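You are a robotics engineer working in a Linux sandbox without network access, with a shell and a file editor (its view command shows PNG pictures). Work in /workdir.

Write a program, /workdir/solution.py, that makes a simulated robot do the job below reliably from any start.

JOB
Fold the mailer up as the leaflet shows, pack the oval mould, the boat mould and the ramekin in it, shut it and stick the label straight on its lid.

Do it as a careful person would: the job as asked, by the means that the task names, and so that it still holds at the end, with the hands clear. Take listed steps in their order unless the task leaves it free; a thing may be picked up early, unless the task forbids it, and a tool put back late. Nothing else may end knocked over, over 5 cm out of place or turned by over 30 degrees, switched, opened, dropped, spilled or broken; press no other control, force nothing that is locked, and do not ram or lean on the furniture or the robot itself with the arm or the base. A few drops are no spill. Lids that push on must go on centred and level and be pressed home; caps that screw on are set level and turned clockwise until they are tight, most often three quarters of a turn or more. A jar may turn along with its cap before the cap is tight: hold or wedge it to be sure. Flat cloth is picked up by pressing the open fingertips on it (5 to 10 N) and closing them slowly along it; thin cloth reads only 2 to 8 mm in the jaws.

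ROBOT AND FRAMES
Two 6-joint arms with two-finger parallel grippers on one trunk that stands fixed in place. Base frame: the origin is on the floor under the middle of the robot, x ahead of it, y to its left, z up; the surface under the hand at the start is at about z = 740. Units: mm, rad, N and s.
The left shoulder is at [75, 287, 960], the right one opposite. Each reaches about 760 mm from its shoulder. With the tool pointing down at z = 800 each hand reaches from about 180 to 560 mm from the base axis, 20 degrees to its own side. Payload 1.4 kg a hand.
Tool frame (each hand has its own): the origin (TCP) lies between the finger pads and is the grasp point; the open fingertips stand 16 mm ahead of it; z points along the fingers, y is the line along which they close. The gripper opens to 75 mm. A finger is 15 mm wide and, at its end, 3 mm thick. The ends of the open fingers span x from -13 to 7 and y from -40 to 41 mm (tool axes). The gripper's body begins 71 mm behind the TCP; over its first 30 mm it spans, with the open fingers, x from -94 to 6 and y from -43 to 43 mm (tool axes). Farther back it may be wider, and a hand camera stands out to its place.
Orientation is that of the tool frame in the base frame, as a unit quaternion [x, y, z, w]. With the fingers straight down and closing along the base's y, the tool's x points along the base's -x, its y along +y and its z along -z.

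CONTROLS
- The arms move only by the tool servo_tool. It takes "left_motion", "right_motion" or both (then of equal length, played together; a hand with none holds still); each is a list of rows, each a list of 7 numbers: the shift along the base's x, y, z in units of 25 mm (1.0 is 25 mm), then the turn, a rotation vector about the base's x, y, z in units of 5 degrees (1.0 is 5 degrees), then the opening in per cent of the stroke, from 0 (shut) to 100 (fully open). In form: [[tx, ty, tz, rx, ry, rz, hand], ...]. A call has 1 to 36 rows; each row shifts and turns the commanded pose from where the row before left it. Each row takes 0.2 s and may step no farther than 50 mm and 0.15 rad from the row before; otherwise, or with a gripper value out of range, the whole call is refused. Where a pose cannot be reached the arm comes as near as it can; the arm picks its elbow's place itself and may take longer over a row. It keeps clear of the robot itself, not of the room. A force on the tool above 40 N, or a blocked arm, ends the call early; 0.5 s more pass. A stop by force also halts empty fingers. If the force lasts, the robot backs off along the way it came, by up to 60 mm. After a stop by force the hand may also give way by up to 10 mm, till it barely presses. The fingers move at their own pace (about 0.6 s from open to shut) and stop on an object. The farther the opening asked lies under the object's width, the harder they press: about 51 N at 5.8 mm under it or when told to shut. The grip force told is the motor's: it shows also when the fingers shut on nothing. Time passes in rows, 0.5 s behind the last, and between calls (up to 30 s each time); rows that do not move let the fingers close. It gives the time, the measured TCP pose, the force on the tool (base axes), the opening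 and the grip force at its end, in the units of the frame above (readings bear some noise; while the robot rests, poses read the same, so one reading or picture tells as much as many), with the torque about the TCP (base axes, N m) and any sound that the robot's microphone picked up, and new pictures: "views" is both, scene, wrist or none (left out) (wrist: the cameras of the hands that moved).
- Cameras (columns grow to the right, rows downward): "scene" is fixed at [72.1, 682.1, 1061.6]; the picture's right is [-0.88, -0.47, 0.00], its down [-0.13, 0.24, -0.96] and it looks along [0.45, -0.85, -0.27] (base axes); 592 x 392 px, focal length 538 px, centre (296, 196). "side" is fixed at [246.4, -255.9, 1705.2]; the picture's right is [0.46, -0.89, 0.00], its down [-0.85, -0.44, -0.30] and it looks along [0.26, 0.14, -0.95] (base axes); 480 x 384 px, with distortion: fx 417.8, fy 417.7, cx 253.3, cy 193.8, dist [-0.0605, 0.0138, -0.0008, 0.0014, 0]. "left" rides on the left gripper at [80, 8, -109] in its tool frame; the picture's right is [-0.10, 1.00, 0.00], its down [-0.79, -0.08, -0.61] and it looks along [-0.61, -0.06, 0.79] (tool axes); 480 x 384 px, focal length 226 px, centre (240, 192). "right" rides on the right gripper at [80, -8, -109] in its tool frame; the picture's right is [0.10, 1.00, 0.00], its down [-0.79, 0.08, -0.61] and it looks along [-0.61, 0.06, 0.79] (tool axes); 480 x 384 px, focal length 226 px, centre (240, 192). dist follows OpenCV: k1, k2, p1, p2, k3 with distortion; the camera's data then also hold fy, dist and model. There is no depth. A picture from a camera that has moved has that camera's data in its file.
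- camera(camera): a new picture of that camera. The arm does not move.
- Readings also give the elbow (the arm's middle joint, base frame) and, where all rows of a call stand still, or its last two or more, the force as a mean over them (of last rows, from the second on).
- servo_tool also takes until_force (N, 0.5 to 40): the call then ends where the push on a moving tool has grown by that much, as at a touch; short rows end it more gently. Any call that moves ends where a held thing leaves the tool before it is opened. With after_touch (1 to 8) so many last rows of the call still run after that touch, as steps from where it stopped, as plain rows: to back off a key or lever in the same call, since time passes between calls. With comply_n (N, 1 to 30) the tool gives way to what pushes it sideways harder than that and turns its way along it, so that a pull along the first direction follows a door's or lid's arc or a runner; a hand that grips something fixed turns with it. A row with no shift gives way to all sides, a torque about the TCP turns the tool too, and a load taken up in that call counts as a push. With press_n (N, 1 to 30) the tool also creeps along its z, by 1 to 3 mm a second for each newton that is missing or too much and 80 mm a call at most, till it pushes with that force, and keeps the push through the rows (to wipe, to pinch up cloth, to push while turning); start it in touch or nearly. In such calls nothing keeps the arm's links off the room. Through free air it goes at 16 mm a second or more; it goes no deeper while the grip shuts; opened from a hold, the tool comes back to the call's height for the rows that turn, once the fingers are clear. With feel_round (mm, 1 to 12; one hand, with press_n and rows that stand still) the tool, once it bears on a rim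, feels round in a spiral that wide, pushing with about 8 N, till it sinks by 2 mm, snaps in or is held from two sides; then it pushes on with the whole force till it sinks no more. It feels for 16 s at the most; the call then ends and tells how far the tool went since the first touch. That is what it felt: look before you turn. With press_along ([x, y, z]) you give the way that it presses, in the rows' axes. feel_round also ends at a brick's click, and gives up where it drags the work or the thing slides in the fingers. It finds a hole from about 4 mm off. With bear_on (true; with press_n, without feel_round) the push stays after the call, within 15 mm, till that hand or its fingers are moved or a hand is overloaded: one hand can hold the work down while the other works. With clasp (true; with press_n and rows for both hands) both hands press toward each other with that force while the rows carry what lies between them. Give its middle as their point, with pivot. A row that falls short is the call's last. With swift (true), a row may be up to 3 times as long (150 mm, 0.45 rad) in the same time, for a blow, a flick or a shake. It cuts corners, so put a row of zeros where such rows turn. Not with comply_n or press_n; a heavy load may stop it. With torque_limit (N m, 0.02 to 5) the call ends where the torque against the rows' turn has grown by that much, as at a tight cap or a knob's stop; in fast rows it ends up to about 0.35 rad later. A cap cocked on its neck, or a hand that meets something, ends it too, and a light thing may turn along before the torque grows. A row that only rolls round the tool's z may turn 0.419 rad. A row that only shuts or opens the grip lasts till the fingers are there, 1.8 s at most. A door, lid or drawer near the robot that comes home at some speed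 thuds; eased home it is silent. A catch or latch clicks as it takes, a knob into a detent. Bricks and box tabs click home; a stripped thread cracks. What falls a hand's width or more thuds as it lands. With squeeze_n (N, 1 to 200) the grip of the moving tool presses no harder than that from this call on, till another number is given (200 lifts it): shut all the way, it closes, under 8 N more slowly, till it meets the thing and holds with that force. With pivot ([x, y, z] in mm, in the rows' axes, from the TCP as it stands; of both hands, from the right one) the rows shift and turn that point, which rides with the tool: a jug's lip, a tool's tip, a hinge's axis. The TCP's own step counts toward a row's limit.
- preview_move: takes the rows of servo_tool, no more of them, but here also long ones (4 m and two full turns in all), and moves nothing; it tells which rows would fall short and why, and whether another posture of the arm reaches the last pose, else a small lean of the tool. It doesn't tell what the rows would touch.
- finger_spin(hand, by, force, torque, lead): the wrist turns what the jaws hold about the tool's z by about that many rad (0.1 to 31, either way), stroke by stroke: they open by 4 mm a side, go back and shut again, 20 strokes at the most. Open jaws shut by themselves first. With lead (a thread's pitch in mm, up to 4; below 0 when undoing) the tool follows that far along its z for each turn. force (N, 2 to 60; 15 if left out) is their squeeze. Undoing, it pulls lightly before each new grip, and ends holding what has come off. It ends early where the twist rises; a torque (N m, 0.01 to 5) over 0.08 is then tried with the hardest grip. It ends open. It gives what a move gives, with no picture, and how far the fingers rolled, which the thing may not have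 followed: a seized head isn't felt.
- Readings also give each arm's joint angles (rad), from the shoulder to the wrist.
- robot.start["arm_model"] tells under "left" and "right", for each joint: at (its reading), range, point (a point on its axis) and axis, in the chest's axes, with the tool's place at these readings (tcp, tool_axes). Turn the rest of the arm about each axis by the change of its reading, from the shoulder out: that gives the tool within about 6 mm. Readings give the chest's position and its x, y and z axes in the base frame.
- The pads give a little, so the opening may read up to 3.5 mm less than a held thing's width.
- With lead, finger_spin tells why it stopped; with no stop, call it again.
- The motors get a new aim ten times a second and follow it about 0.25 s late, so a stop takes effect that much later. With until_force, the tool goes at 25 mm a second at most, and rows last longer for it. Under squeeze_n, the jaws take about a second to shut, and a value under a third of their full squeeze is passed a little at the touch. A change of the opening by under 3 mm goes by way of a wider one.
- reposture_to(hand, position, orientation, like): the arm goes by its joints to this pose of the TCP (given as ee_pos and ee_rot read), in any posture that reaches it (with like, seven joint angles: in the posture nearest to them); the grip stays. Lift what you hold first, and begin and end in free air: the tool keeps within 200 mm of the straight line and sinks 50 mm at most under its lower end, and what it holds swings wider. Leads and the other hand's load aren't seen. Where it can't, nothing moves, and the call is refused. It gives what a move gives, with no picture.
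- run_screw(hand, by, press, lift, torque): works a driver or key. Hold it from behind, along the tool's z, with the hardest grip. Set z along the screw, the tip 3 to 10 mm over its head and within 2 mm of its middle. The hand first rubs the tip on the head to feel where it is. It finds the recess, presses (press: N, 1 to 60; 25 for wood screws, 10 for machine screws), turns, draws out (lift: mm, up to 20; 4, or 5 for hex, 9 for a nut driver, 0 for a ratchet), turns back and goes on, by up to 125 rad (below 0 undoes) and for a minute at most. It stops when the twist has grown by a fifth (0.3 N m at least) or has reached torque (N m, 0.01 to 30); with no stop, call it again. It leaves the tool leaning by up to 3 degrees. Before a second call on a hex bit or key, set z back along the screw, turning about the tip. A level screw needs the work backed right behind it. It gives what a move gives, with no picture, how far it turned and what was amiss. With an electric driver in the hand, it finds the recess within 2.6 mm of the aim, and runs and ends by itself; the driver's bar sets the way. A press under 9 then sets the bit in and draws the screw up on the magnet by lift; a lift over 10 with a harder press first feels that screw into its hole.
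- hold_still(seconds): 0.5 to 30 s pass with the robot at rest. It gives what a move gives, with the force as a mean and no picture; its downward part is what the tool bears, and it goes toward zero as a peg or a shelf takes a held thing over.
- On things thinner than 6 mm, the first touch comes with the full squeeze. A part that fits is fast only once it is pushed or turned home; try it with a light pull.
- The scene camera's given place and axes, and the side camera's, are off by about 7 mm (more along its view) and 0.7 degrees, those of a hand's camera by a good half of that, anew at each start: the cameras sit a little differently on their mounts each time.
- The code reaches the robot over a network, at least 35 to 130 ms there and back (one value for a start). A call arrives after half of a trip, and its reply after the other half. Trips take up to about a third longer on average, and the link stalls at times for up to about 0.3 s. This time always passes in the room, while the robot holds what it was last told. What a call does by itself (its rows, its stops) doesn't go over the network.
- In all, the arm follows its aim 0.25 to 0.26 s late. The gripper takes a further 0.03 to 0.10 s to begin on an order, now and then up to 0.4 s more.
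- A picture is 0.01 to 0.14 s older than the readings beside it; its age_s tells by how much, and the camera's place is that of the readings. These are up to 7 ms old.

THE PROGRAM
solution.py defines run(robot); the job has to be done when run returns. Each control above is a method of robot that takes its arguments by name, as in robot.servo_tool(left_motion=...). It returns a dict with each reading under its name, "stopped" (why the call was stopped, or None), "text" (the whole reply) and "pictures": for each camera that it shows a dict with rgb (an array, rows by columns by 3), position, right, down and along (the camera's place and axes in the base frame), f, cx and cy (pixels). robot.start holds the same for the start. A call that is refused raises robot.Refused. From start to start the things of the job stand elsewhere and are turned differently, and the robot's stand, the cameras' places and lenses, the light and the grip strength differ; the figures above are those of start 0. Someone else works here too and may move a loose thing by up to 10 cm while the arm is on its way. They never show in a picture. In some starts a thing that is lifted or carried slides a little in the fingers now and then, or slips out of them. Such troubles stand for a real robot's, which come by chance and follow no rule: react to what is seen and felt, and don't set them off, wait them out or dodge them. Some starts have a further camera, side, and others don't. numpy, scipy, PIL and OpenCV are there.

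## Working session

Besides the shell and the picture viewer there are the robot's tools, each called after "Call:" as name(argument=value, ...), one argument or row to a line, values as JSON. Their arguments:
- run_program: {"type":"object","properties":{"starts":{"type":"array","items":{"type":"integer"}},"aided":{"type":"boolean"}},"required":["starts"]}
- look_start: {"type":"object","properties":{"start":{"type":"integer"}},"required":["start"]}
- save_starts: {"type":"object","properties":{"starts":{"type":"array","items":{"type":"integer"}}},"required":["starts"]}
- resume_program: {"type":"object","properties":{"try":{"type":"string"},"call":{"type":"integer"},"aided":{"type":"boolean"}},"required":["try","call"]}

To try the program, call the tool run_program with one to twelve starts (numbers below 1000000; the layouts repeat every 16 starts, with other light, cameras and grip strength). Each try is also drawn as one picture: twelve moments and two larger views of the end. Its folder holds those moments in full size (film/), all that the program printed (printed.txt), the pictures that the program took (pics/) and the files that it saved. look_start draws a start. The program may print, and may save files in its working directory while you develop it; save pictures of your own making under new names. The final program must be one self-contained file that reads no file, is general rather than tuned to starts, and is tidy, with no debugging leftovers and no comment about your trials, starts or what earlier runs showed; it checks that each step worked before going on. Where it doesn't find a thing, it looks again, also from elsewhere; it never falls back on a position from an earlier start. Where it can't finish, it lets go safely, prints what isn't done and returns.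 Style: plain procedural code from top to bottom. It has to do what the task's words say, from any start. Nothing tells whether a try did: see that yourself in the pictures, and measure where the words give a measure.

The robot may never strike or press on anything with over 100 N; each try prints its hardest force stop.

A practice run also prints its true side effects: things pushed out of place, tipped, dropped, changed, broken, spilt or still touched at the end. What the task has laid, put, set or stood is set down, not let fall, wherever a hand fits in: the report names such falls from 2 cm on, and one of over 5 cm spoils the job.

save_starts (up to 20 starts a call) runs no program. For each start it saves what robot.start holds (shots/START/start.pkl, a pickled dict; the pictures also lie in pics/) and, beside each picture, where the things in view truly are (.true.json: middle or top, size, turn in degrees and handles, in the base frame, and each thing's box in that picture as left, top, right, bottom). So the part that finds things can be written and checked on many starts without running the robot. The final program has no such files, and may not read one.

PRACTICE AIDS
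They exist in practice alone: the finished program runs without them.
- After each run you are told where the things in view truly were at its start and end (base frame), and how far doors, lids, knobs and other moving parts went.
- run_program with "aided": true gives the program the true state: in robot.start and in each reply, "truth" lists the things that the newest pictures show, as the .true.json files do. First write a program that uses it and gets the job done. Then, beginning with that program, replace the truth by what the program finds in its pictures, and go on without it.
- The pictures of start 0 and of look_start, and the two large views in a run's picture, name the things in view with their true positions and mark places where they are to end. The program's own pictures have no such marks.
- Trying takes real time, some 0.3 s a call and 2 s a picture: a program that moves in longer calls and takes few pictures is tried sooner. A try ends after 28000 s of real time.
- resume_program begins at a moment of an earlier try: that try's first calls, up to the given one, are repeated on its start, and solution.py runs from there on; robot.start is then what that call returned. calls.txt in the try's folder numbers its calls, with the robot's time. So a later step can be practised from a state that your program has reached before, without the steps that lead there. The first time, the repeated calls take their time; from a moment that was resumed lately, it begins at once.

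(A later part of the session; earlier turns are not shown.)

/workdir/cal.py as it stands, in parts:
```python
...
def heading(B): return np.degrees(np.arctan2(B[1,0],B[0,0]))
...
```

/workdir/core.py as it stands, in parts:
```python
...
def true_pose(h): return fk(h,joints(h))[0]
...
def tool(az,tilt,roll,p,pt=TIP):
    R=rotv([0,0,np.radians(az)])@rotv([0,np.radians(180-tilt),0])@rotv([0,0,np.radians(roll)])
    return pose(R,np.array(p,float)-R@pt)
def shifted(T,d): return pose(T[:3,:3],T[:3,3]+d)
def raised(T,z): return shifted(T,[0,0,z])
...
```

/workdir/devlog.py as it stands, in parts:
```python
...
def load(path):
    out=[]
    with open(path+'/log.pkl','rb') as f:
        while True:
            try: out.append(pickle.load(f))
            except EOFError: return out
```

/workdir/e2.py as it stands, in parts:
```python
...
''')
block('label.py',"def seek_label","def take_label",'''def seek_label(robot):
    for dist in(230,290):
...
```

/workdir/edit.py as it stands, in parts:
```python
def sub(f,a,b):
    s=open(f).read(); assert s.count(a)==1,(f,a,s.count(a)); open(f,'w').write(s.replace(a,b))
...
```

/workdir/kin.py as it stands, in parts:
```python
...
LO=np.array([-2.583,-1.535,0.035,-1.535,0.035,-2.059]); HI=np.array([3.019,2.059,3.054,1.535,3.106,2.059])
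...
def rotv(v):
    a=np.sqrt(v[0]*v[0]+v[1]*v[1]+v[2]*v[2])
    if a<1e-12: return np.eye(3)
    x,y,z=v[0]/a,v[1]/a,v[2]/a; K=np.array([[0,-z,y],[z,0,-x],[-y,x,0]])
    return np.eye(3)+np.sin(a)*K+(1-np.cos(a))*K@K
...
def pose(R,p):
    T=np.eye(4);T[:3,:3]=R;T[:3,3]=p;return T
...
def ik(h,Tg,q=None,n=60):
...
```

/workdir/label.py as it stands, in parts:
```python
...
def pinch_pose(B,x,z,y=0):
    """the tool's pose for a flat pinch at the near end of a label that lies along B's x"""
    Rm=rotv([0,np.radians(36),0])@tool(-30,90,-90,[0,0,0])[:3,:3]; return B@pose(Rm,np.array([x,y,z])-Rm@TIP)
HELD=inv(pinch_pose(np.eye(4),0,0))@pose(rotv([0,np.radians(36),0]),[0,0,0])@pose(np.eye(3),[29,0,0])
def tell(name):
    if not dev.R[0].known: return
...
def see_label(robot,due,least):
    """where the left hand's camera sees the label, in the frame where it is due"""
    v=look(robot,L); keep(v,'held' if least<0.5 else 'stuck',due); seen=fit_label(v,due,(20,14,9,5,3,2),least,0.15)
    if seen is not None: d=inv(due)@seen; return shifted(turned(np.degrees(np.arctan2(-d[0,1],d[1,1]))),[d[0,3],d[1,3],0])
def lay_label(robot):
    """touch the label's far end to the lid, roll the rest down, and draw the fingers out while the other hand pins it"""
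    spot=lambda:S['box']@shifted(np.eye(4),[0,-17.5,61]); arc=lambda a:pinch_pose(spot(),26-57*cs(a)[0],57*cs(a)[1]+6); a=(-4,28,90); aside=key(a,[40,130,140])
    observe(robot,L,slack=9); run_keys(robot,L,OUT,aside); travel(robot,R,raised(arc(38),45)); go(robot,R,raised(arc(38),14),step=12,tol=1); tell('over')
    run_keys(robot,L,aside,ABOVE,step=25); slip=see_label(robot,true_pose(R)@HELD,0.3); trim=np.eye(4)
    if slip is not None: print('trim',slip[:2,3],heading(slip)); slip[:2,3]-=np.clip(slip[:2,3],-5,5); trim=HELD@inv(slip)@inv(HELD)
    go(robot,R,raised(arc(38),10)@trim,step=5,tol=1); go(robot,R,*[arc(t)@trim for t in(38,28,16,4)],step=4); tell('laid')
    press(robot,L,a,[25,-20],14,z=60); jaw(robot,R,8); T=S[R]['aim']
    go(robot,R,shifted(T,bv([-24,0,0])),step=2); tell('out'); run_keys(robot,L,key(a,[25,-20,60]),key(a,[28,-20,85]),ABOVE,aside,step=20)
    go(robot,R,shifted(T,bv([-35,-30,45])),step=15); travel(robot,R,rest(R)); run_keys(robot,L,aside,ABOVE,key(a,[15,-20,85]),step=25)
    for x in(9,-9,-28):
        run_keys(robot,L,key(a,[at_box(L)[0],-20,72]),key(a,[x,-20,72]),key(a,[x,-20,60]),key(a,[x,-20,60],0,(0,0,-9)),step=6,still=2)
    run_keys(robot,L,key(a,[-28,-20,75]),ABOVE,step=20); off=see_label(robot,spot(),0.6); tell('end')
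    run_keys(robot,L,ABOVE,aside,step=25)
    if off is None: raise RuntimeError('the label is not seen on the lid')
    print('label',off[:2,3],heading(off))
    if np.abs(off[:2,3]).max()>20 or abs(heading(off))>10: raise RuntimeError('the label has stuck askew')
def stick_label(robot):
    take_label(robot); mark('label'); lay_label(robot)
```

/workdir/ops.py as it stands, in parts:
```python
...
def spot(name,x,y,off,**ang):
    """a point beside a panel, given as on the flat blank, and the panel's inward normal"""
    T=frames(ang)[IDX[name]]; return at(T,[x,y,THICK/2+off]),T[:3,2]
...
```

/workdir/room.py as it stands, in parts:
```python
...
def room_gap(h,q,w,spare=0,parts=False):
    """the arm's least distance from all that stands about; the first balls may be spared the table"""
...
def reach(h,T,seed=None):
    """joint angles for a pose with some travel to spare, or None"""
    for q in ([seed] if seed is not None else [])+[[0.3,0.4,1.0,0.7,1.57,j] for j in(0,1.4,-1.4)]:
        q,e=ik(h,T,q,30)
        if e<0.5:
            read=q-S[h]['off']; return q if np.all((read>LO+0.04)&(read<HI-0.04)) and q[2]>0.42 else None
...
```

```bash
cd /workdir && cat steps.py pack.py
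```

```text
from seen import *
def under(c,r,t,lean,d=16):
    """tip of a pad that leans by lean and carries the edge of a panel of length r, hinged at c and raised by t"""
    if t<90-lean: return np.array([c-r*cs(t)[0],1.5+r*cs(t)[1]])+d*np.array([cs(lean)[1],-cs(lean)[0]])
    return np.array([c-(r-d)*cs(t)[0],1.5+(r-d)*cs(t)[1]])
def frontkey(t,N=0,outward=0):
    x,z=under(-51.5,57,t,18,10); c,s=cs(t)
    return key((18,20,90),[x-1.5*s,24,z-1.5*c],ramp(t,[72,80,120,150],[15,25,25,15]),(N*s-outward*c,0,N*c+outward*s))
def overbend(robot,h,keyat,side,hinge,angle,N,inward):
    """press a wall nearly flat into the box, so that it springs back to upright, the fingertip keeping near its top; tells how far it went"""
    r,stuck=47,0
    for _ in range(24):
        k=keyat(angle+8,N,np.clip(0.4*(47-r),-0.2*N,0.3*N)-inward*N); play(robot,{h:path(h,[k],side,still=2)})
        x,_,z=at_box(h,side)-0.3*k[7:]-[hinge,0,1.5]; before,angle,r=angle,np.degrees(np.arctan2(z,x*np.sign(hinge)))%360+2,np.hypot(x,z)
        P('more',round(angle),'r',round(r),'N',round(N,1),S['r'][h+'_ft_force'])
        if angle<before+3: stuck+=N>=24; N=min(N+3,24)
        if not 30<r<64: return 0
        if not 90<angle<157 or stuck>2: break
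    return angle
def fold_front(robot):
    """fold the front wall, which the left fingers straddle"""
    N=push(robot,L,[frontkey(t,1) for t in(72,72,95,115)],3,side=-1,most=4.5); angle=overbend(robot,L,frontkey,-1,-51.5,112,N,0)
    run_keys(robot,L,*[frontkey(t) for t in(max(angle-8,110),110,90,70)],key((18,20,90),[-80,24,80],25),key((18,25,60),[-60,110,120]),side=-1,step=15); P('off')
    return angle
def lidkey(t):
    c,s=cs(t); dn=7*s+35*max(c,0); r=ramp(t,[30,145],[170,166])
    return key((ramp(t,[30,90],[20,0]),ramp(t,[50,90],[52,45]),ramp(t,[100,145],[0,30])),[51.5+r*c+dn*s,43,1.5+r*s-dn*c])
def backkey(b,N=0,outward=0,r=47):
    c,s=cs(b); d=ramp(r,[50,170],[3,6])
    return key((0,ramp(r,[47,170],[15,45]),ramp(r,[47,170],[45,23])),[51.5+r*c+d*s,ramp(r,[47,170],[35,43]),1.5+r*s-d*c],0,(outward*c-N*s,0,outward*s+N*c))
HOLD=key((0,40,0),[-20,136,3])
def fold_back(robot):
    """swing the lid over from behind, then slide down to the back wall and press that nearly flat"""
    k=lidkey(20); out=np.r_[0,0,0,0,40,14,0,0,0,0]
    run_keys(robot,R,key((8,35,0),[30,150,90]),key((20,42,0),[170,165,130]),k+out*2,k+out,step=25); P('by',at_box(R))
    run_keys(robot,R,k+out,k,*[lidkey(t) for t in np.linspace(30,135,11)],step=15); P('lid',at_box(R))
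    run_keys(robot,R,lidkey(135),backkey(135,1,0,130),backkey(135,2,-0.5,80),step=15)
    steer(robot,R,[backkey(135,2,-0.5,80),backkey(135,2.5,-1,62),backkey(135,3,-1,50)],log=lambda n:P(n,at_box(R)))
    angle=overbend(robot,R,backkey,0,51.5,134,6,0.12)
    run_keys(robot,R,backkey(max(angle-4,140)),*[backkey(135,r=r) for r in(47,80,130)],*[lidkey(t) for t in np.linspace(135,80,6)],step=20); P('back')
    run_keys(robot,R,lidkey(80),lidkey(80)+out*2,key((0,45,0),[100,175,120]),step=25); P('off')
    return angle
GRIP=key((3,35,90),[-53,48,30])
def on_card(h): return 1<S['r'][h+'_width']<4.5
def grip_front(robot,h):
    for _ in range(3):
        run_keys(robot,h,mv(GRIP,-7,30,55,50),mv(GRIP,-7,0,0,50),step=15,tol=2)
        run_keys(robot,h,mv(GRIP,-7,0,0,50),mv(GRIP,0,0,0,12),GRIP,still=3); P('grip',at_box(h),S['r'][h+'_width'])
        if on_card(h): return
        ungrip(robot,h); observe(robot,h)
    raise RuntimeError('the fingers miss the front wall')
def ungrip(robot,h):
    run_keys(robot,h,GRIP,mv(GRIP,-3,0,0,30),mv(GRIP,-3,35,50,30),step=20)
def earkey(sg,e,more=0):
    if sg>0:
        p,n=spot('bearL',51.5+ramp(e,[-60,-30,45,90],[24,16,16,22]),84.8+ramp(e,[-60,-30],[33,34]),-ramp(e,[-60,0,60],[14,10,6]),back=ramp(e,[-60,0,90,120,155],[86,88,88,86,84]),bearL=e)
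        att=(ramp(e,[25,55,80,115,150],[0,20,42,48,53]),ramp(e,[45,122,150],[45,18,10]),0)
    else:
        p,n=spot('fearL',-51.5-24,84.8+36,-ramp(e,[-60,0,60],[14,9,6]),front=90,fearL=e)
        att=(ramp(e,[0,90,135],[20,12,6]),ramp(e,[0,60],[20,30]),90)
    return key(att,p,0,n*ramp(e,[-30,0,90,140],[0,0.8+more,1.2+more,2.6+more/2] if sg>0 else [0,1.3+more,2+more,1.8]))
def sweep_ear(robot,h,sg,more):
    """sweep an ear round flat against its wall; tells whether the fingertip kept to its arc"""
    k=earkey(sg,-62); end=165 if sg>0 else 155
    run_keys(robot,h,*([key((0,45,0),[60,165,90]),mv(k,10,55,50),mv(k,10)] if sg>0 else [key((15,35,60),[-30,165,100]),mv(k,z=55)]),k,step=20,tol=2.5); P('at',at_box(h))
    for a,b,n,most in((-58,90,9,15),(90,end,6,13 if sg>0 else 12)):
        run_keys(robot,h,*[earkey(sg,e,more) for e in np.linspace(a,b,n)],step=12); P('ear',b,earkey(sg,b)[3:6],at_box(h))
        kept=np.hypot(*(at_box(h)-earkey(sg,b)[3:6])[:2])<most and not S['r']['stopped']
        if not kept: break
    back=[earkey(sg,e) for e in(end,115,85,72)] if kept else [np.r_[earkey(sg,b)[:3],at_box(h),0,0,0,0]]
    run_keys(robot,h,*map(free,back),mv(free(back[-1]),0,15,45),step=15); P('off',W())
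    return kept
LID=key((2,40,90),[52,45,135])
def grip_lid(robot,h):
    for _ in range(3):
        run_keys(robot,h,key((5,40,60),[30,190,170],75),mv(LID,5,95,75,75),mv(LID,5,w=75),step=20,tol=3)
        run_keys(robot,h,mv(LID,5,w=75),mv(LID,w=15),LID,LID,load(LID,(0,0,-5)),still=2); P('lid',at_box(h),S['r'][h+'_width'],W())
        if on_card(h): return
        ungrip_lid(robot,h); observe(robot,h)
    raise RuntimeError('the fingers miss the lid')
def ungrip_lid(robot,h):
    run_keys(robot,h,LID,mv(LID,w=30),mv(LID,0,95,75,30),key((5,40,60),[20,190,150],30),step=25)
def anchor(h): S[h]['held']=true_pose(h)
def carry(robot,h,B):
    go(robot,h,B@inv(S['box'])@S[h]['aim'],step=10,rstep=0.04,learn=False); S['box']=B
def rolled(h,a):
    """a track for the hand that holds the front wall, on which the box rolls by a onto this hand's side"""
    c=np.array([0,88.2*SIDE[h],0]); Rm=rotv([-np.radians(a)*SIDE[h],0,0]); B=S['box']; lift=a/4*('outer'+h[0].upper() in S['ang'])
    return track(h,[B@pose(Rm,c-Rm@c+[0,0,lift])@inv(B)@S[h]['held']],step=5,rstep=0.03,still=0)
def sidekey(a):
    c,s=cs(a); r=104; d=np.interp(a,[15,60],[14,6])
    return key((np.interp(a,[20,70],[15,40]),np.interp(a,[45,90],[40,20]),0),[-8,88.2+r*c+d*s,1.5+r*s-d*c],0,(0,-s*0.8,c*0.8))
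def overkey(b):
    c,s=cs(b); r=np.interp(b,[0,90],[46,48]); d=np.interp(b,[0,70],[6,1.5]); y=87-r*s+d*c
    return key((40,np.interp(b,[0,75],[20,0]),0),[-8,y,59.6+r*c+d*s],np.interp(b,[30,80],[0,64]),(0,-c*1.8,-s*1.8))
def tuckkey(b,wide=0):
    c,s=cs(b); r=42; y=81.4-r*c-1.5*s
    return key((40,0,0),[np.interp(b,[0,60],[-8,0]),y,59.6-r*s+1.5*c+ramp(b,[65,90],[0,7])],np.interp(b,[0,20,60,90],[103+wide,100+wide,92,89.9])-y,(0,0,-2*c))
def beside(y,z): return key((20,ramp(y,[196,222],[40,30]),0),[-4,y,z])
def raise_side(robot,h):
    """roll the box so that a finger gets under a side panel, and bend that till it stays off the table"""
    o=OTHER[h]; anchor(o)
    play(robot,{h:path(h,[beside(215,130),beside(232,85)]),o:rolled(o,17)}); P('rolled',W())
    run_keys(robot,h,beside(232,85),beside(226,30),beside(195,30),beside(188,56),sidekey(42),step=12); P('under',at_box(h))
    play(robot,{h:path(h,[sidekey(t) for t in(42,51,60)]),o:rolled(o,0)}); P('60',at_box(h),W())
    run_keys(robot,h,sidekey(60),sidekey(72),*[free(sidekey(t)) for t in(55,35,22)],beside(222,32),beside(228,90),step=15)
    run_keys(robot,o,GRIP,mv(GRIP,w=10),mv(GRIP,w=10),GRIP,still=3)
    if not on_card(o): ungrip(robot,o); observe(robot,o); grip_front(robot,o)
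def roll_side(robot,h):
    run_keys(robot,h,beside(215,130),beside(228,90),beside(222,24),beside(196,24),step=15); P('under',at_box(h))
    run_keys(robot,h,beside(196,24),*[sidekey(t) for t in np.linspace(24,90,8)],step=10); P('side',at_box(h),W())
    run_keys(robot,h,*[overkey(t) for t in np.linspace(0,90,10)],side=-1); P('over',overkey(90)[3:6],at_box(h,-1))
    tuck(robot,h)
    if 'click' not in S['heard']: raise RuntimeError('the '+h+' side wall does not latch')
    run_keys(robot,h,key((30,20,0),[-20,135,110],10),step=20)
def tuck(robot,h):
    S['heard']=[]; log=lambda n:P(n,at_box(h,-1),S['r'][h+'_width'],S['r'][h+'_grip_force'],S['heard'],A(h[0].upper()+'top',h[0].upper()+'inner'))
    for wide in(0,8,12):
        run_keys(robot,h,*[tuckkey(t,wide) for t in np.linspace(0,60,4)],side=-1,step=5); log('down')
        if at_box(h,-1)[2]<45: break
        run_keys(robot,h,free(mv(tuckkey(0,12),z=5)),side=-1,still=3)
    run_keys(robot,h,*[tuckkey(t) for t in np.linspace(60,90,4)],side=-1,step=5)
    log('tuck'); k=key((40,0,0),[0,84.8,25],15); w=9.7; width=S['r'][h+'_width']
    for i in range(14):
        if 'click' in S['heard']: break
        if i: run_keys(robot,h,k)
        if i or width>10.3: width=jaw(robot,h,w)[0]
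        play(robot,{h:path(h,[np.r_[k[:5],21,S[h]['grip'],0,0,-6]],still=1)}); log((round(w,1),width)); jaw(robot,h,15)
        w+=0.3*(width<9.5)-0.3*(width>10.3)
    jaw(robot,h,25); run_keys(robot,h,mv(k,w=10),mv(k,z=59,w=10),step=20); log('off')
    seat(robot,h)
def seat(robot,h):
    a=(25,45,0)
    run_keys(robot,h,key((35,10,0),[0,75,90]),key(a,[3,63,75]),key(a,[3,63,54]),key(a,[3,63,54],0,(0,0,-10)),step=10,still=2); P('seat',at_box(h),S['heard'])
    run_keys(robot,h,key(a,[3,63,54]),key(a,[0,70,90]),step=20); P('off',S['heard'])
def W(): return A('front','back','lid')
def locate(robot,h,most=35,**folded):
    """look at the box that no hand holds, and fetch it back if it has left its place"""
    short=observe(robot,h,**folded)
    if apart(S['box'],S['work'])>most: grip_front(robot,h); carry(robot,h,S['work']); ungrip(robot,h); observe(robot,h)
    return short
def swap(robot,h):
    """this hand takes the front wall over from the other"""
    o=OTHER[h]; ungrip(robot,o); run_keys(robot,o,OUT); observe(robot,h); grip_front(robot,h)
    if apart(S['box'],S['work'])>15: carry(robot,h,S['work'])
    observe(robot,o)
def fold_walls(robot):
    observe(robot,R,front=68,back=27); press(robot,R,(8,35,0),[22,50],21); astride=key((18,20,90),[-88,24,38],45)
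    for _ in range(3):
        angle=fold_front(robot); observe(robot,L,front=84,fearL=-38,fearR=-38)
        if angle>150: break
        run_keys(robot,L,mv(astride,0,40,80),mv(astride,z=50),astride,side=-1,step=15)
    else: raise RuntimeError('the front wall does not stay up')
    press(robot,L,HOLD[:3],HOLD[3:5],22); run_keys(robot,R,key((8,35,0),[22,50,20]),key((8,35,0),[30,90,70]),step=25); mark('front')
    S['ang'].update(bearL=-38,bearR=-38)
    for most in(5,5,8,12):
        fold_back(robot)
        if observe(robot,R,back=87)<most: mark('back'); return
    raise RuntimeError('the back wall does not stay up')
def fold_ear(robot,h,sg):
    name=('bear' if sg>0 else 'fear')+h[0].upper()
    for more in(0,1.5,2.5,3):
        kept=sweep_ear(robot,h,sg,more)
        if observe(robot,h,**{name:87})<20 and (kept or more==3): mark(name); return
    raise RuntimeError('an ear does not stay in')
def fold_ears(robot):
    grip_front(robot,R); run_keys(robot,L,mv(HOLD,z=15),mv(HOLD,-20,20,80)); S['work'][0,3]=np.clip(S['edge']+45,372,390); carry(robot,R,S['work']); observe(robot,L,front=89,back=90)
    grip_lid(robot,L); ungrip(robot,R); observe(robot,R); fold_ear(robot,R,1)
    ungrip_lid(robot,L); locate(robot,R,15); grip_lid(robot,R); observe(robot,L); fold_ear(robot,L,1)
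    grip_front(robot,L); ungrip_lid(robot,R); observe(robot,R); fold_ear(robot,R,-1)
    swap(robot,R); fold_ear(robot,L,-1)
def fold_side(robot,h):
    t=h[0].upper()
    for _ in range(3):
        raise_side(robot,h)
        if observe(robot,h,**{'outer'+t:33})<15: break
    else: raise RuntimeError('the '+h+' side panel cannot be raised')
    mark('raised'+t); roll_side(robot,h)
    if observe(robot,h,**{name+t:90 for name in('outer','top','inner','fear','bear')})>25: raise RuntimeError('the '+h+' side wall does not stay up')
    mark('side'+t)
def fold_sides(robot):
    fold_side(robot,L); swap(robot,L); fold_side(robot,R)
from lid import *
SEATS={'oval':(R,0,42.5,[(36,1,0)]),'boat':(L,0,-52,[(36,1,0)]),'ramekin':(L,19.5,-12,[(15,-1,0),(25,-1,0)])}
SLANTS=[(back,side,along) for back in(5,22,36,-12) for side in(1,-1) for along in(0,45,-45,90)]
def thing(n): return [a for a in dev.R[0].known.values() if n in a['name']][0]
def snap(robot,tag,name,cams):
    if not dev.R[0].known: return
    a=thing(name); b=true_box()
    print(name,tag,at(inv(b),a['centre']),'yaw',round((a['yaw']+180-heading(b))%180-90),'tilt',a['tilt'],a['foot_top_z'],S['r'][cams[0]+'_width'])
def grasp(h,name,back,side,along):
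    """the tool's pose in the frame of a mould whose wall it pinches, so many degrees along the rim from the middle of a side"""
    a,b,height=MOULDS[name]; c,s=cs(along); k=side*SIDE[h]; slope,inset=(5,1.5) if a==b else (15,3)
    return shifted(turned(-k*np.degrees(np.arctan2(b*s,a*c)))@lean(h,back,side*slope,0,[0,0,height/2+0.5]),[(a-inset)*s,k*(b-inset)*c,0])
PINCH=28
def ease(h,T):
    """how much room the arm has for a grasp, less a little for a wrist that is turned far and for each time that it has missed"""
    room=margin(h,[raised(T,z) for z in(0,25,55,90)],PINCH); missed=sum(np.linalg.norm(at(T,[0,0,-100])-p)<20 for p in S.get('missed',[]))
    return room if room<0 else min(room,14)-abs(reach(h,T)[5])**3-6*missed
def holds(h,name,B,slants):
    """the ways to take a mould, best first: their ease, the mould's frame and the grasp"""
    ways=[(B@turned(a),grasp(h,name,*slant),slant[2]) for slant in slants if name=='oval' or not slant[2] for a in range(0,360,45 if name=='ramekin' else 180)]
    return sorted(((ease(h,B@G)-abs(along)/20,B,G) for B,G,along in ways),key=lambda c:-c[0])
def swept(P,poses): return np.min([blank_gap((P[...,:2]-B[:2,3])@B[:2,:2]) for B in poses],0)
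def parking(h,name,ways,poses):
    """a way to hold the mould, and a bare place off the blank's way where it can be put down and taken up again"""
    packer=SEATS[name][0]; x,y=np.moveaxis((GRID-S['table'][:2,3])@S['table'][:2,:2],-1,0)
    room=np.min([x-25,805-y,swept(GRID,poses),S['bare']+8,box_gap((GRID-S['label'][:2,3])@S['label'][:2,:2],[33,0],[72,60])-25]+[np.linalg.norm(GRID-B[:2,3],axis=-1)-MOULDS[n][0]-8 for n,B in S['moulds'].items() if n!=name],0); places=[]
    P=GRID[::4,::4][room[::4,::4]>15]; cost=np.linalg.norm(P-S['moulds'][name][:2,3],axis=1)+np.maximum(np.linalg.norm(P-[60,300*SIDE[packer]],axis=1)-450,0)
    for a in range(-90,91,30):
        least=on_grid(room,P[:,None]+at(turned(a),mould_points(name)[:72:6])[:,:2]).min(1)
        places+=[(c-8*min(g,22),*p,a) for c,g,p in zip(cost,least,P) if g>3]
    tried=[(0,0,0)]
    for _,*p in sorted(places):
        if np.abs(np.subtract(tried,p)).max(1).min()<min(20+len(tried)/5,29): continue
        tried.append(p); B=planar(*p)
        if len(tried)>500: break
        if max(ease(packer,B@grasp(packer,name,*slant)) for slant in SEATS[name][3])<7: continue
        for way in ways:
            if ease(h,B@way[2])>7: return *way[1:],B
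    raise RuntimeError('no place for the '+name)
def best(ways): return [w for w in ways[:6] if w[0]>min(ways[0][0]-2,8)]
def lookouts(h,p,dist):
    """two poses from which a hand sees a point well and has room"""
    az=np.degrees(np.arctan2(p[1]-300*SIDE[h],p[0]-60)); poses=[gaze(h,az+da,tilt,0,p,dist) for tilt in(5,20,-8,35) for da in(0,-30,30)]
    return sorted(poses,key=lambda T:-min(margin(h,[T],75),25))[:2]
def spy(robot,h,name):
    """look for a mould from above where it was last seen, then from farther off"""
    last=S['moulds'][name][:3,3]; S['wanted']=None
    for dist,most in((260,130),(340,300)):
        for T in lookouts(h,last,dist):
            travel(robot,h,T,75); share,B=find_mould(look(robot,h),name,last,most); print('spy',share)
            if share>0.5: S['moulds'][name]=B; S['wanted']=name; return B
    raise RuntimeError('the '+name+' is not to be seen')
def pick(robot,h,name,B,G):
    """take hold of a mould; tells whether it is in the fingers"""
    travel(robot,h,raised(B@G,90),PINCH)
    for d in(35,0):
        seen,share=fit_mould(tinted(look(robot,h)),name,B,(14,9,5,3,2)); print('pick',d,round(share,2),(inv(B)@seen)[:2,3],round(heading(inv(B)@seen)))
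        if share<0.4 or np.linalg.norm((seen-B)[:3,3])>(20 if d else 9): go(robot,h,raised(B@G,90)); return False
        B=S['moulds'][name]=shifted(B,(seen-B)[:3,3]) if name=='ramekin' or reach(h,seen@G) is None else seen
        go(robot,h,raised(B@G,max(d,9)),step=12,tol=2)
    for tol in(1.6,1.8,2.1,2.5):
        go(robot,h,raised(B@G,9),B@G,step=3,still=3); print('near',miss(h))
        if np.linalg.norm(miss(h))<tol: break
    snap(robot,'at',name,[h]); a,b=MOULDS[name][:2]
    jaw(robot,h,0); S[h]['taken']=B@G; S[h]['load']=[[*at(inv(G),[x,y,10]),12] for x in(12-a,a-12) for y in(12-b,b-12)]
    go(robot,h,raised(B@G,35),step=10); snap(robot,'up',name,[h])
    if holding(robot,h,name): return True
    S.setdefault('missed',[]).append(at(B@G,[0,0,-100])); return False
def holding(robot,h,name):
    """tells whether the mould is still held; if not, the hand opens and rises"""
    if 1<S['r'][h+'_width']<8: return True
    S['moulds'][name]=planar(*tip(h)[:2],0); release(robot,h,PINCH); return False
def release(robot,h,w):
    jaw(robot,h,w); S[h]['load']=[]; go(robot,h,raised(S[h]['aim'],20),raised(S[h]['aim'],70),step=12)
def park(robot,h,name,poses):
    """put a mould aside, where the blank will not come and where it is easily taken up"""
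    B,G,place=parking(h,name,best(holds(h,name,S['moulds'][name],SLANTS)),poses); print('park',place[:2,3],heading(place))
    if not pick(robot,h,name,B,G): return
    travel(robot,h,raised(place@G,35))
    if not holding(robot,h,name): return
    go(robot,h,raised(place@G,8),step=10,tol=2); go(robot,h,place@G,step=4,learn=False)
    release(robot,h,PINCH); S['moulds'][name]=place; snap(robot,'parked',name,[h])
def seat_pose(h,name):
    _,x,y,_=SEATS[name]; s=SIDE[h]; B=S['box']@shifted(np.eye(4),[x,y,THICK])
    if name=='ramekin': return B@turned(-90*s)
    Rm=rotv([np.radians(10)*s,0,0]); foot=np.array([0,-s*(MOULDS[name][1]-5),0])
    return B@pose(Rm,foot-Rm@foot)
def stow(robot,h,name,G):
    """carry the held mould over the side wall and set it on the box's floor"""
    s=SIDE[h]; over=lambda z,y=0:shifted(seat_pose(h,name)@G,bv([0,y,z])); beside=s*150-SEATS[name][2]
    travel(robot,h,over(72,beside)); observe(robot,OTHER[h],slack=9)
    if not holding(robot,h,name): return False
    go(robot,h,over(72,s*12),step=20); snap(robot,'over',name,[h,'scene']); tin=name!='ramekin'
    go(robot,h,over(32,s*3*tin),step=10,tol=1.5); go(robot,h,over(6),step=6,tol=1); go(robot,h,over(0),step=3,learn=False); snap(robot,'down',name,[h,'scene'])
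    jaw(robot,h,16 if tin else 11); S[h]['load']=[]; aside=-s*17*tin
    go(robot,h,over(0,aside),over(6,aside/2),over(20,aside/2),over(80),step=5,learn=False); snap(robot,'off',name,[h,'side'])
    go(robot,h,over(80,s*12),over(80,beside+s*60),step=25); return True
def packed(name):
    """how much of a mould's seat in the box looks grey in the latest view of the box"""
    v=tinted(S['view']); C=inv(S['box'])@v['C']; rim=mould_points(name)[:72]
    P=np.concatenate([rim*[k,k,1] for k in(0.3,0.6,0.9)])+[*SEATS[name][1:3],THICK]; u=proj(C,P); k=np.clip(np.int32(u),0,[479,383])
    shown=(np.abs(on_plane(C,u,61)[:,:2])<[48,78]).all(1)&(v['mask'][k[:,1],k[:,0]]==0)
    return v['grey'][k[shown,1],k[shown,0]].sum()/max(shown.sum(),20)
def gather(robot,h):
    """draw the two tins from the side walls toward the ramekin, to leave room for the lid's wings"""
    for start,end in((49,22),(-58,-43)):
        spot=lambda y,z:key((34,8,0),[-3,y*SIDE[h],z])
        run_keys(robot,h,spot(start,95),spot(start,35),step=15,tol=2); run_keys(robot,h,spot(start,35),spot(start,12),step=8,tol=2)
        run_keys(robot,h,spot(start,12),spot(end,12),step=5,tol=2); P('gathered',at_box(h)); run_keys(robot,h,spot(end,12),spot((start+2*end)/3,20),spot((start+2*end)/3,95),step=12)
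    for name in SEATS: snap(robot,'end',name,[h])
def pack_one(robot,name):
    h=SEATS[name][0]
    for _ in range(8):
        score,B,G=holds(h,name,spy(robot,h,name),SEATS[name][3])[0]; print('seen',B[:2,3],'ease',score)
        if score<4: park(robot,h,name,[S['box']])
        elif pick(robot,h,name,B,G) and stow(robot,h,name,G):
            locate(robot,h); print('packed',packed(name))
            if packed(name)>0.15: del S['moulds'][name]; mark(name); return
    raise RuntimeError('the '+name+' cannot be packed')
def pack_moulds(robot):
    S['work']=shifted(S['work'],[22,10,0]); carry(robot,L,S['work']); ungrip(robot,L); S['standing']=True; run_keys(robot,L,OUT); locate(robot,R)
    for name in SEATS:
        if name=='boat': locate(robot,L)
        pack_one(robot,name)
    gather(robot,L); run_keys(robot,L,OUT)
```

```bash
cd /workdir && ls runs | tail -50 | tr '\n' ' '; ls runs/*/mark__shut_lid.pkl | wc -l; cat > t47.py <<'E'
import glob,pickle
from job import *
def pp(B,x,z,az,y=0):
    Rm=rotv([0,np.radians(36),0])@tool(az,90,-90,[0,0,0])[:3,:3]; return B@pose(Rm,np.array([x,y,z])-Rm@TIP)
import kin
HI0=HI.copy(); LO0=LO.copy(); kin.HI+=0.5; kin.LO-=0.5
def marg(T):
    q=ik(R,T,[0.3,0.4,1.0,0.7,1.57,1.4])[0]; q2=ik(R,T,[0.3,0.4,1.0,0.7,1.57,-1.4]); q=q2[0] if q2[1]<1 else q
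    r=q-S[R]['off']; m=np.degrees(np.minimum(HI0-r,r-LO0)); return f'{m.min():3.0f}j{m.argmin()+1}',q
for f in sorted(glob.glob('runs/10[4-8]*/mark__shut_lid.pkl'),key=lambda f:int(f.split('start')[1].split('/')[0])%16):
    S.clear(); S.update(pickle.load(open(f,'rb'))[1]); B=S['box']
    arc=lambda B,a,az:raised(pp(B@shifted(np.eye(4),[0,-17.5,61]),26-57*cs(a)[0],57*cs(a)[1]+6,az),14*(a>30))
    n=int(f.split('start')[1].split('/')[0])
    print(n%16,n,B[:2,3].round(),round(heading(B)),'| az',*[marg(arc(B,38,az))[0] for az in(-18,-22,-30)],'| feeder',S['label'][:2,3].round(),round(heading(S['label'])),*[(min(marg(pp(S['label'],*p,az,y))[0] for *p,y in((-29,4,0),(-75,70,10),(-85,80,0))),min(round(room_gap(R,marg(pp(S['label'],*p,az,y))[1],24,6,True)['wall']) for *p,y in((-29,4,0),(-75,70,10),(-85,80,0)))) for az in(-18,-22,-30)])
E
python3 t47.py
```

```text
103_start40 103_start41 103_start42 103_start43 104_start44 104_start45 104_start46 104_start47 104_start48 104_start49 104_start50 104_start51 104_start52 104_start53 104_start54 104_start55 105_start56 105_start57 105_start58 105_start59 105_start60 105_start61 105_start62 105_start63 105_start64 105_start65 105_start66 105_start67 106_start56 106_start61 106_start63 106_start65 106_start67 107_start56 108_start68 108_start69 108_start70 108_start71 108_start72 108_start73 108_start74 108_start75 108_start76 108_start77 108_start78 108_start79 109_start0 109_start1 109_start2 109_start3 11
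4 68 [378.  -6.] -1 | az  31j5  30j5  17j4 | feeder [ 563. -399.] -5 (' 32j6', 60) (' 33j6', 71) (' 36j6', 93)
5 69 [388. -62.] -1 | az  34j5  33j5  31j5 | feeder [ 504. -404.] -28 (' 40j5', 158) (' 37j5', 158) (' 31j5', 159)
6 70 [385. -49.] -3 | az  33j5  31j5  26j4 | feeder [ 495. -390.] 15 (' 15j3', 50) (' 14j3', 59) (' 14j3', 80)
7 71 [381.  35.] -2 | az  30j4  20j4  -5j4 | feeder [ 553. -293.] 12 (' 26j6', 100) (' 27j6', 110) (' 29j6', 131)
8 72 [381. -56.] -1 | az  33j5  31j5  30j5 | feeder [ 447. -364.] 19 ('  5j3', 56) ('  4j3', 66) ('  4j3', 86)
9 73 [385. -57.] -1 | az  32j5  30j5  29j5 | feeder [ 567. -465.] -18 (' 33j6', 115) (' 35j6', 125) (' 38j6', 136)
10 74 [406.  -4.] -1 | az  30j5  29j5  18j4 | feeder [ 549. -341.] 10 (' 24j6', 18) (' 26j6', 28) (' 28j6', 49)
11 75 [397.   2.] -2 | az  31j5  30j5  13j4 | feeder [ 523. -370.] -2 (' 25j3', 32) (' 27j3', 43) (' 31j3', 65)
12 76 [376.   3.] 1 | az  32j5  31j5  17j4 | feeder [ 522. -338.] 10 (' 20j3', 1) (' 21j3', 12) (' 24j3', 33)
13 77 [388.  18.] 0 | az  32j5  30j4   8j4 | feeder [ 477. -301.] 22 (' 11j3', 4) (' 11j3', 13) (' 11j3', 33)
15 79 [387.  43.] 2 | az  35j5  30j4   6j4 | feeder [ 445. -288.] 8 (' 11j3', 118) (' 13j3', 129) (' 18j3', 150)
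```

```bash
cd /workdir && mkdir -p old/c12 && cp *.py old/c12/ && cat edit.py && cat > /tmp/e.py <<'E'
from edit import sub
sub('label.py',"tool(-30,90,-90,[0,0,0])","tool(S['skew'],90,-90,[0,0,0])")
sub('label.py',"HELD=inv(pinch_pose(np.eye(4),0,0))@pose(rotv([0,np.radians(36),0]),[0,0,0])@pose(np.eye(3),[29,0,0])\n","def label_place(): return S['box']@shifted(np.eye(4),[0,-17.5,61])\ndef arc(a): return pinch_pose(label_place(),26-57*cs(a)[0],57*cs(a)[1]+6)\n")
sub('label.py',"    spot=lambda:S['box']@shifted(np.eye(4),[0,-17.5,61]); arc=lambda a:pinch_pose(spot(),26-57*cs(a)[0],57*cs(a)[1]+6); a=","    held=inv(pinch_pose(np.eye(4),0,0))@pose(rotv([0,np.radians(36),0]),[0,0,0])@shifted(np.eye(4),[29,0,0]); a=")
sub('label.py',"true_pose(R)@HELD","true_pose(R)@held")
sub('label.py',"HELD@inv(slip)@inv(HELD)","held@inv(slip)@inv(held)")
sub('label.py',"see_label(robot,spot(),0.6)","see_label(robot,label_place(),0.6)")
sub('label.py',"def stick_label(robot):\n","def stick_label(robot):\n    for skew in(-30,-26,-22):\n        S['skew']=skew\n        if reach(R,shifted(arc(38),[0,25,14])) is not None: break\n    print('skew',skew)\n")
E
PYTHONPATH=. python3 /tmp/e.py; grep -n "HELD\|pinch_pose\|\barc\b" *.py | grep -v "^label.py\|^final\|^fallback\|^t4"; cat mk.sh; cat x3.py
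```

```text
def sub(f,a,b):
    s=open(f).read(); assert s.count(a)==1,(f,a,s.count(a)); open(f,'w').write(s.replace(a,b))
def block(f,first,nxt,new):
    s=open(f).read(); i=s.index(first); j=s.index(nxt,i+1) if nxt else len(s); open(f,'w').write(s[:i]+new+s[j:])
steps.py:63:    """sweep an ear round flat against its wall; tells whether the fingertip kept to its arc"""
texts.py:41: LOOKOUTS='a hand and the place on the table at which it looks',PIN='pins the back wall to the table',HELD="the pinched label's pose in the tool frame",ABOVE='looks at the lid')
#!/bin/bash
# usage: mk.sh module func [run mark]   -> writes stub; prints call number for resume
RES=None
if [ -n "$3" ]; then RES="'/workdir/runs/$3/mark_$4.pkl'"; python3 -c "import pickle;print('resume call',pickle.load(open($RES,'rb'))[0])"; fi
cat > /workdir/solution.py <<EE
import sys,os
os.environ['OPENBLAS_NUM_THREADS']='1'
sys.path.insert(0,'/workdir')
import dev,$1
def run(robot): dev.launch(robot,$1.$2,$RES)
EE
"""dev: whole job with forced troubles in some starts"""
import os,job,lid,pre,steps
from job import *
def once(mod,name,f):
    old=getattr(mod,name)
    def new(*a,**k): setattr(mod,name,old); print('FORCED',name); return f(old,*a,**k)
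    setattr(mod,name,new)
def bad_shut(old,robot,h):
    k=rearkey(-24,85,0,75); run_keys(robot,h,mv(k,0,55,70),mv(k,0,15,25),k,side=1,step=15,tol=2)
    run_keys(robot,h,k,*[rearkey(l,80,-18,75,2) for l in(5,24,42,60,75,88)],side=1); P('bad',A('flap','lid','back'))
    run_keys(robot,h,rearkey(85,72,-15,50),rearkey(50,72,-10,50),key((10,45,90),[-10,130,170],40),side=1,step=15); return True
def run(robot):
    s=int(os.getcwd().split('start')[1])
    if s%3==0: once(lid,'shut',bad_shut)
    if s%6==1: once(pre,'observe',lambda old,*a,**k:old(*a,**k)+20)
    if s%6==2: once(steps,'sweep_ear',lambda old,*a,**k:old(*a,**k) and False)
    job.run(robot)
```

```bash
cd /workdir && cat seen.py begin.py pre.py
```

```text
from ops import *
from room import *
import pickle
VIEW=key((18,18,45),[-50,100,130])
OUT=key((10,40,45),[-20,190,130])
def brownness(rgb):
    a=balanced(rgb); return np.minimum(a[...,0]-a[...,2],4*(a[...,0]-a[...,1]))
def fit_box(v,B,ang):
    """the box's pose that matches its outline in a picture: the share of the outline that does, the pose, the folds and the camera in the box's frame"""
    names=NAMES[1:]; start=np.array([ang.get(n,0.) for n in names]); x=np.zeros(9+len(names))
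    spread=np.r_[8,8,4,[0.3]*3,[1.5]*3,[7 if ang.get(n) else 3 for n in names]]; moved=lambda x:B@pose(rotv([0,0,np.radians(x[2])]),[x[0],x[1],0])
    model=lambda x:(frames(dict(zip(names,start+x[9:]))),inv(moved(x))@nudge(v['C'],x[3:9]))
    for reach in(18,14,10,7,5,3,2,2):
        m=match_edges(v,*model(x),reach); w=2/reach/np.sqrt(1+(edge_gaps(*model(x),m)/(reach/3))**2)
        x=solve(lambda x:np.r_[edge_gaps(*model(x),m)*w,x/spread],x,1,0.01)
    return (np.abs(edge_gaps(*model(x),m))<1).sum()/max(m[4],60),moved(x),dict(zip(names,start+x[9:])),model(x)[1]
def search_box(v,B,ang):
    """poses far and wide round B at which the box would cover the card in the picture"""
    F=frames(ang)[SAMP[::5,0].astype(int)]; P=np.einsum('ijk,ik->ij',F[:,:3,:2],SAMP[::5,1:3]-4*SAMP[::5,3:5])+F[:,:3,3]
    card=np.where(v['mask']>0,0.6,colours(v['rgb'])[0]); g=np.stack(np.meshgrid(*[np.arange(-120,121,10.)]*2,[0]),-1).reshape(-1,1,3); found=[]
    for a in range(-30,31,10):
        u=proj(v['C'],at(B@turned(a),P)+g); score=map_coordinates(card,[u[...,1],u[...,0]],order=0,cval=0.6).mean(1)
        found.append((score.max(),shifted(B@turned(a),g[score.argmax(),0])))
    return [B for _,B in sorted(found,key=lambda f:-f[0])[:3]]
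def sight_box(v):
    """the best fit of the box in a picture, first where it was last and then round about"""
    v['f']=brownness(v['rgb']); fit=fit_box(v,S['box'],S['ang'])
    if fit[0]>0.65: return fit
    other=max((fit_box(v,B,S['ang']) for B in search_box(v,S['box'],S['ang'])),key=lambda f:f[0])
    return other if other[0]>fit[0]+0.1 else fit
def silhouette(C,ang):
    mask=np.zeros((384,480),np.uint8)
    draw_hulls(mask,C,[at(T,np.c_[poly,np.full(len(poly),THICK/2)]) for T,poly in zip(frames(ang),POLY)]); return mask
def fold_seen(v,fit,name):
    """a panel's angle: as fitted, unless card shows where it would stand at a smaller one"""
    _,_,ang,C=fit; votes=np.where(colours(v['rgb'])[0],1,-2)*(cv2.dilate(silhouette(C,ang),np.ones((7,7)))|v['mask']==0)
    return max([(100,ang[name])]+[((votes*silhouette(C,{**ang,name:a})).sum(),a) for a in np.arange(-60,ang[name],5.)])[1]
def apart(A_,B):
    """how far two poses of the box differ at its sides"""
    return np.linalg.norm(at(A_,[[0,100,0],[0,-100,0]])-at(B,[[0,100,0],[0,-100,0]]),axis=1).max()
def observe(robot,h,slack=0,**folded):
    """look at the box with a free hand and note its pose, if that differs by more than slack; tells how far the named panels fall short of their angles"""
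    S['ang'].update(folded); run_keys(robot,h,OUT,step=25,still=0); before=S['box']
    for k in(VIEW,mv(VIEW,0,30,70),mv(VIEW,-20,80,110)):
        run_keys(robot,h,k); v=look(robot,h); fit=sight_box(v)
        if fit[0]>0.35: break
    audit(robot,v,fit,folded)
    if fit[0]<=0.35: raise RuntimeError('the mailer is not to be seen')
    far=apart(fit[1],before); S.update(view=v,fit=fit)
    if far>30: go(robot,h,raised(S[h]['aim'],120))
    if far>slack: S['box']=fit[1]
    run_keys(robot,h,*[mv(OUT,z=120)]*int(far>30),OUT,step=25,still=0)
    return max([a-fold_seen(v,fit,name) for name,a in folded.items()],default=0)
def audit(robot,v,fit,folded):
    share,B,ang,_=fit; d=inv(S['box'])@B; out=dict(v=v,B0=S['box'],a0=dict(S['ang']),folded=folded); text=''
    if dev.R[0].known and 'G' in S:
        Bt=S['G']@true_box(); e=inv(Bt)@B; out.update(B=Bt,ang=angles()); text=f"err {e[:2,3]} {heading(e):.1f} "
    print('obs',v['h'],round(share,2),'moved',d[:2,3],round(heading(d),1),text,*[f'{n}={fold_seen(v,fit,n):.0f}' for n in folded],*[f'{n}~{a:.0f}' for n,a in ang.items() if abs(a-S['ang'].get(n,0))>9])
    pickle.dump(out,open(f'obs{dev.R[0].n:03d}.pkl','wb'))
from pack import *
from seen import *
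LOOKOUTS=[(R,480,-340),(L,450,230),(R,520,-200),(L,500,60),(R,400,-420),(L,330,280)]
def find_things(views):
    """tells whether the table, the label and the moulds all show in these pictures"""
    table=find_table(views); label=next((B for B in map(find_label,sorted(views,key=lambda v:v['C'][1,3])) if B is not None),None)
    if table is None or label is None: return False
    S.update(table=table,label=label,bare=bare_map(views,S['box']),moulds={})
    for name in list(MOULDS)[::-1]:
        share,B=max((find_mould(v,name) for v in views),key=lambda f:f[0]); print('found',name,share)
        if share<0.4: return False
        S['moulds'][name]=B
    return True
def survey(robot):
    """look round till all things are found"""
    S['ang']={}
    for k,(h,x,y) in enumerate(LOOKOUTS):
        az=np.degrees(np.arctan2(y-300*SIDE[h],x-60))
        go(robot,h,raised(rest(h),40),gaze(h,az,10,0,[x,y,TABLE],380),step=40,rstep=0.13); S['views'].append(look(robot,h)); go(robot,h,rest(h),step=40,rstep=0.13)
        if k%2 and find_things(S['views']): return
    raise RuntimeError('not all things are to be seen')
def choose_places():
    """where the blank is first bent and where it is folded: clear of the neighbour, the feeder and the leaflet"""
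    y=max(np.clip(at(S['table'],[100,495,0])[1],-45,0),S['label'][1,3]+325); edge=S['edge']=at(S['table'],[0,-S['table'][1,3],0])[0]
    x=np.clip(322,edge+122,edge+134) if edge<232 else np.clip(np.clip(368,edge+36,edge+84),322,390)
    S['first']=planar(x,max(y,-15),0); S['work']=planar(min(edge+155,max(edge+142,362),390),y,0); print('table',S['table'][:2,3],'first',S['first'][:2,3])
def blend(A_,B,t): return planar(*(A_[:2,3]*(1-t)+B[:2,3]*t),heading(A_)*(1-t)+heading(B)*t)
def clear_way(robot):
    """put aside the moulds that lie on the blank or in its way"""
    poses=[blend(a,b,t) for a,b in((S['box'],S['first']),(S['first'],planar(395,S['work'][1,3],0))) for t in np.linspace(0,1,7)]
    for name in list(MOULDS)[::-1]:
        h=SEATS[name][0]
        for _ in range(4):
            if swept(at(S['moulds'][name],mould_points(name)),poses).min()>(1 if _ else 10): break
            spy(robot,h,name); park(robot,h,name,poses)
    S['wanted']=None
def see_blank(robot,h):
    B=S['box']; az=np.degrees(np.arctan2(B[1,3]-300*SIDE[h],B[0,3]-60))
    for tilt,dist in((20,260),(10,330)):
        travel(robot,h,gaze(h,az,tilt,0,at(B,[20,30*SIDE[h],0]),dist),0); v=look(robot,h)
        if measure_blank(v,B): S['box']=flatten(v['C']@inv(v['seen'])); return
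    raise RuntimeError('the blank is not in sight')
def drag_hold(h,poses):
    """the hand's lean and a spot on the blank at which it has room in all these poses of the blank"""
    holds=[(att,[x,y*SIDE[h],THICK]) for x,y in((0,115),(32,115),(150,100)) for att in((5,22,45),(-5,22,80))]
    return max(holds,key=lambda hold:min(20,margin(h,[lean(h,*hold[0],at(B,hold[1])+[0,0,z]) for B in poses for z in(0,60)],0)))
def drag(robot,goal,F=10):
    """slide the flat blank under the fingertips of both hands"""
    start=S['box']; holds={h:drag_hold(h,[start,goal]) for h in HANDS}; spots={h:holds[h][1] for h in HANDS}
    T=lambda h,B,z=0:lean(h,*holds[h][0],at(B,spots[h])+[0,0,z])
    for h in HANDS: travel(robot,h,T(h,start,60),0)
    play(robot,{h:track(h,[T(h,start,10)]) for h in HANDS}); settle(robot,HANDS,2)
    play(robot,{h:track(h,[T(h,start)],step=5,still=0)+[(T(h,start),0,np.array([0,0,-F]))]*2 for h in HANDS})
    way={h:at(goal,spots[h])-at(start,spots[h]) for h in HANDS}; pull={h:way[h]/(np.linalg.norm(way[h])+3)*0.45*F for h in HANDS}
    steps=np.linspace(0,1,int(max(map(np.linalg.norm,way.values()))/10)+2)[1:]
    for _ in range(4):
        play(robot,{h:[(T(h,blend(start,goal,t)),0,pull[h]-[0,0,F]) for t in[*steps,1]] for h in HANDS}); steps=[1]; lag={h:-miss(h)*[1,1,0] for h in HANDS}; print('drag',*lag.values(),*pull.values())
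        if max(map(np.linalg.norm,lag.values()))<2.5: break
        for h in HANDS: pull[h]=pull[h]+np.clip(0.7*lag[h]/yielding(h,tip(h),lag[h]/np.linalg.norm(lag[h])),-3,3)
    play(robot,{h:track(h,[T(h,goal),T(h,goal,60)],step=15) for h in HANDS}); S['box']=goal
def straighten(robot):
    see_blank(robot,L)
    for beyond in(1.15,1.3,1.6,2,2):
        d=inv(S['first'])@S['box']; print('blank',d[:2,3],round(heading(d),1))
        if abs(d[0,3])<7 and abs(d[1,3])<12 and abs(heading(d))<4: return
        travel(robot,L,rest(L)); drag(robot,blend(S['box'],S['first'],beyond)); travel(robot,R,rest(R)); see_blank(robot,L)
def gauge():
    if dev.R[0].known: S['G']=S['box']@inv(true_box())
def prepare(robot):
    calibrate(robot); survey(robot); choose_places(); gauge(); mark('cal')
    clear_way(robot); mark('clear')
from begin import *
def rubkey(t,N,steep):
    """the fingertip that lifts the blank's front edge by friction, raised by t about the back crease"""
    c,s=cs(t); return key((steep,12,90),[51.5-160*c,24,160*s-0.5],75,(N*c+1.2*s,0,1.2*c-N*s))
def liftkey(t):
    """the same fingertip once the edge rests on its pad"""
    x,z=under(51.5,160,t,18,ramp(t,[35,60],[16,24])); c,s=cs(t); N=ramp(t,[35,50],[3.5,1.2])
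    return key((18,20,90),[x,24,z],ramp(t,[40,60],[75,30]),(N*c,0,0.3*N*s))
def heldkey(t,w):
    c,s=cs(t); return key((18,20,90),[39.8-103*c,24,33+103*s],w)
PIN=key((-17,50,60),[92,-24,3])
def unpin(robot): run_keys(robot,R,mv(PIN,z=12),key((0,42,70),[105,90,70]),key((5,40,90),[60,150,130]),step=20)
def touch_edge(robot,k,N):
    """set the fingertip on the table before the front edge and slide it up against the edge"""
    run_keys(robot,L,mv(k,-7,0,25),mv(k,-7,0,8),side=-1,step=10,tol=1.5)
    run_keys(robot,L,mv(k,-7,0,8),load(mv(k,-7),(0,0,-4)),side=-1,step=4)
    run_keys(robot,L,load(mv(k,-7),(0,0,-4)),load(k,(N+1,0,-3)),side=-1,step=2,still=2)
def lift_base(robot,N):
    """raise the blank's front half about the back crease; tells whether the fingers then hold the front wall"""
    steep=np.clip((S['box'][0,3]-318)/1.8,4,18); k=free(rubkey(0,0,steep)); log=lambda n:P(n,at_box(L,-1),W())
    travel(robot,L,kpose(L,mv(k,-3,0,70),-1)[0],75); travel(robot,R,kpose(R,mv(PIN,z=55))[0],0); press(robot,R,PIN[:3],PIN[3:5],21)
    touch_edge(robot,k,N); run_keys(robot,L,*[rubkey(t,N,steep) for t in(0,2,4,8,16,25)],side=-1,step=6); log('up')
    run_keys(robot,L,*[rubkey(t,n,steep) for t,n in((25,N),(16,N),(9,N-1))],mv(k,-7,0,22),side=-1,step=6)
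    touch_edge(robot,k,N-1); log('touch'); run_keys(robot,L,*[rubkey(t,N,steep) for t in(0,2,4,8,14,20)],liftkey(35),side=-1,step=6); log('on')
    run_keys(robot,L,*[liftkey(t) for t in np.linspace(35,62,6)],heldkey(66,25),heldkey(66,10),heldkey(66,0),side=-1,step=10,still=3); P('pinch',at_box(L,-1),S['r']['left_width'],W())
    unpin(robot); return on_card(L)
def prefold(robot):
    """bend the front wall up by lifting the base with it and laying the base down again"""
    for N in(5 if S['first'][0,3]<S['edge']+100 else 6.5,6.5,8,7,8):
        straighten(robot); mark('straight')
        if lift_base(robot,N): break
        travel(robot,R,rest(R))
    else: raise RuntimeError('the front edge cannot be lifted')
    for _ in range(3):
        run_keys(robot,L,*[mv(heldkey(t,0),ramp(t,[0,20,57,66],[-7,-12,-12,0])) for t in np.linspace(66,0,8)],side=-1,step=12); P('down',at_box(L,-1),W())
        if observe(robot,R,front=68,back=27)<14: break
        travel(robot,R,kpose(R,mv(PIN,z=55))[0],0); press(robot,R,PIN[:3],PIN[3:5],21)
        run_keys(robot,L,*[heldkey(t,0) for t in np.linspace(0,66,8)],side=-1,step=12); P('again',at_box(L,-1),W()); unpin(robot)
    else: raise RuntimeError('the back wall stays flat')
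    carry(robot,L,S['work']); mark('pre')
```

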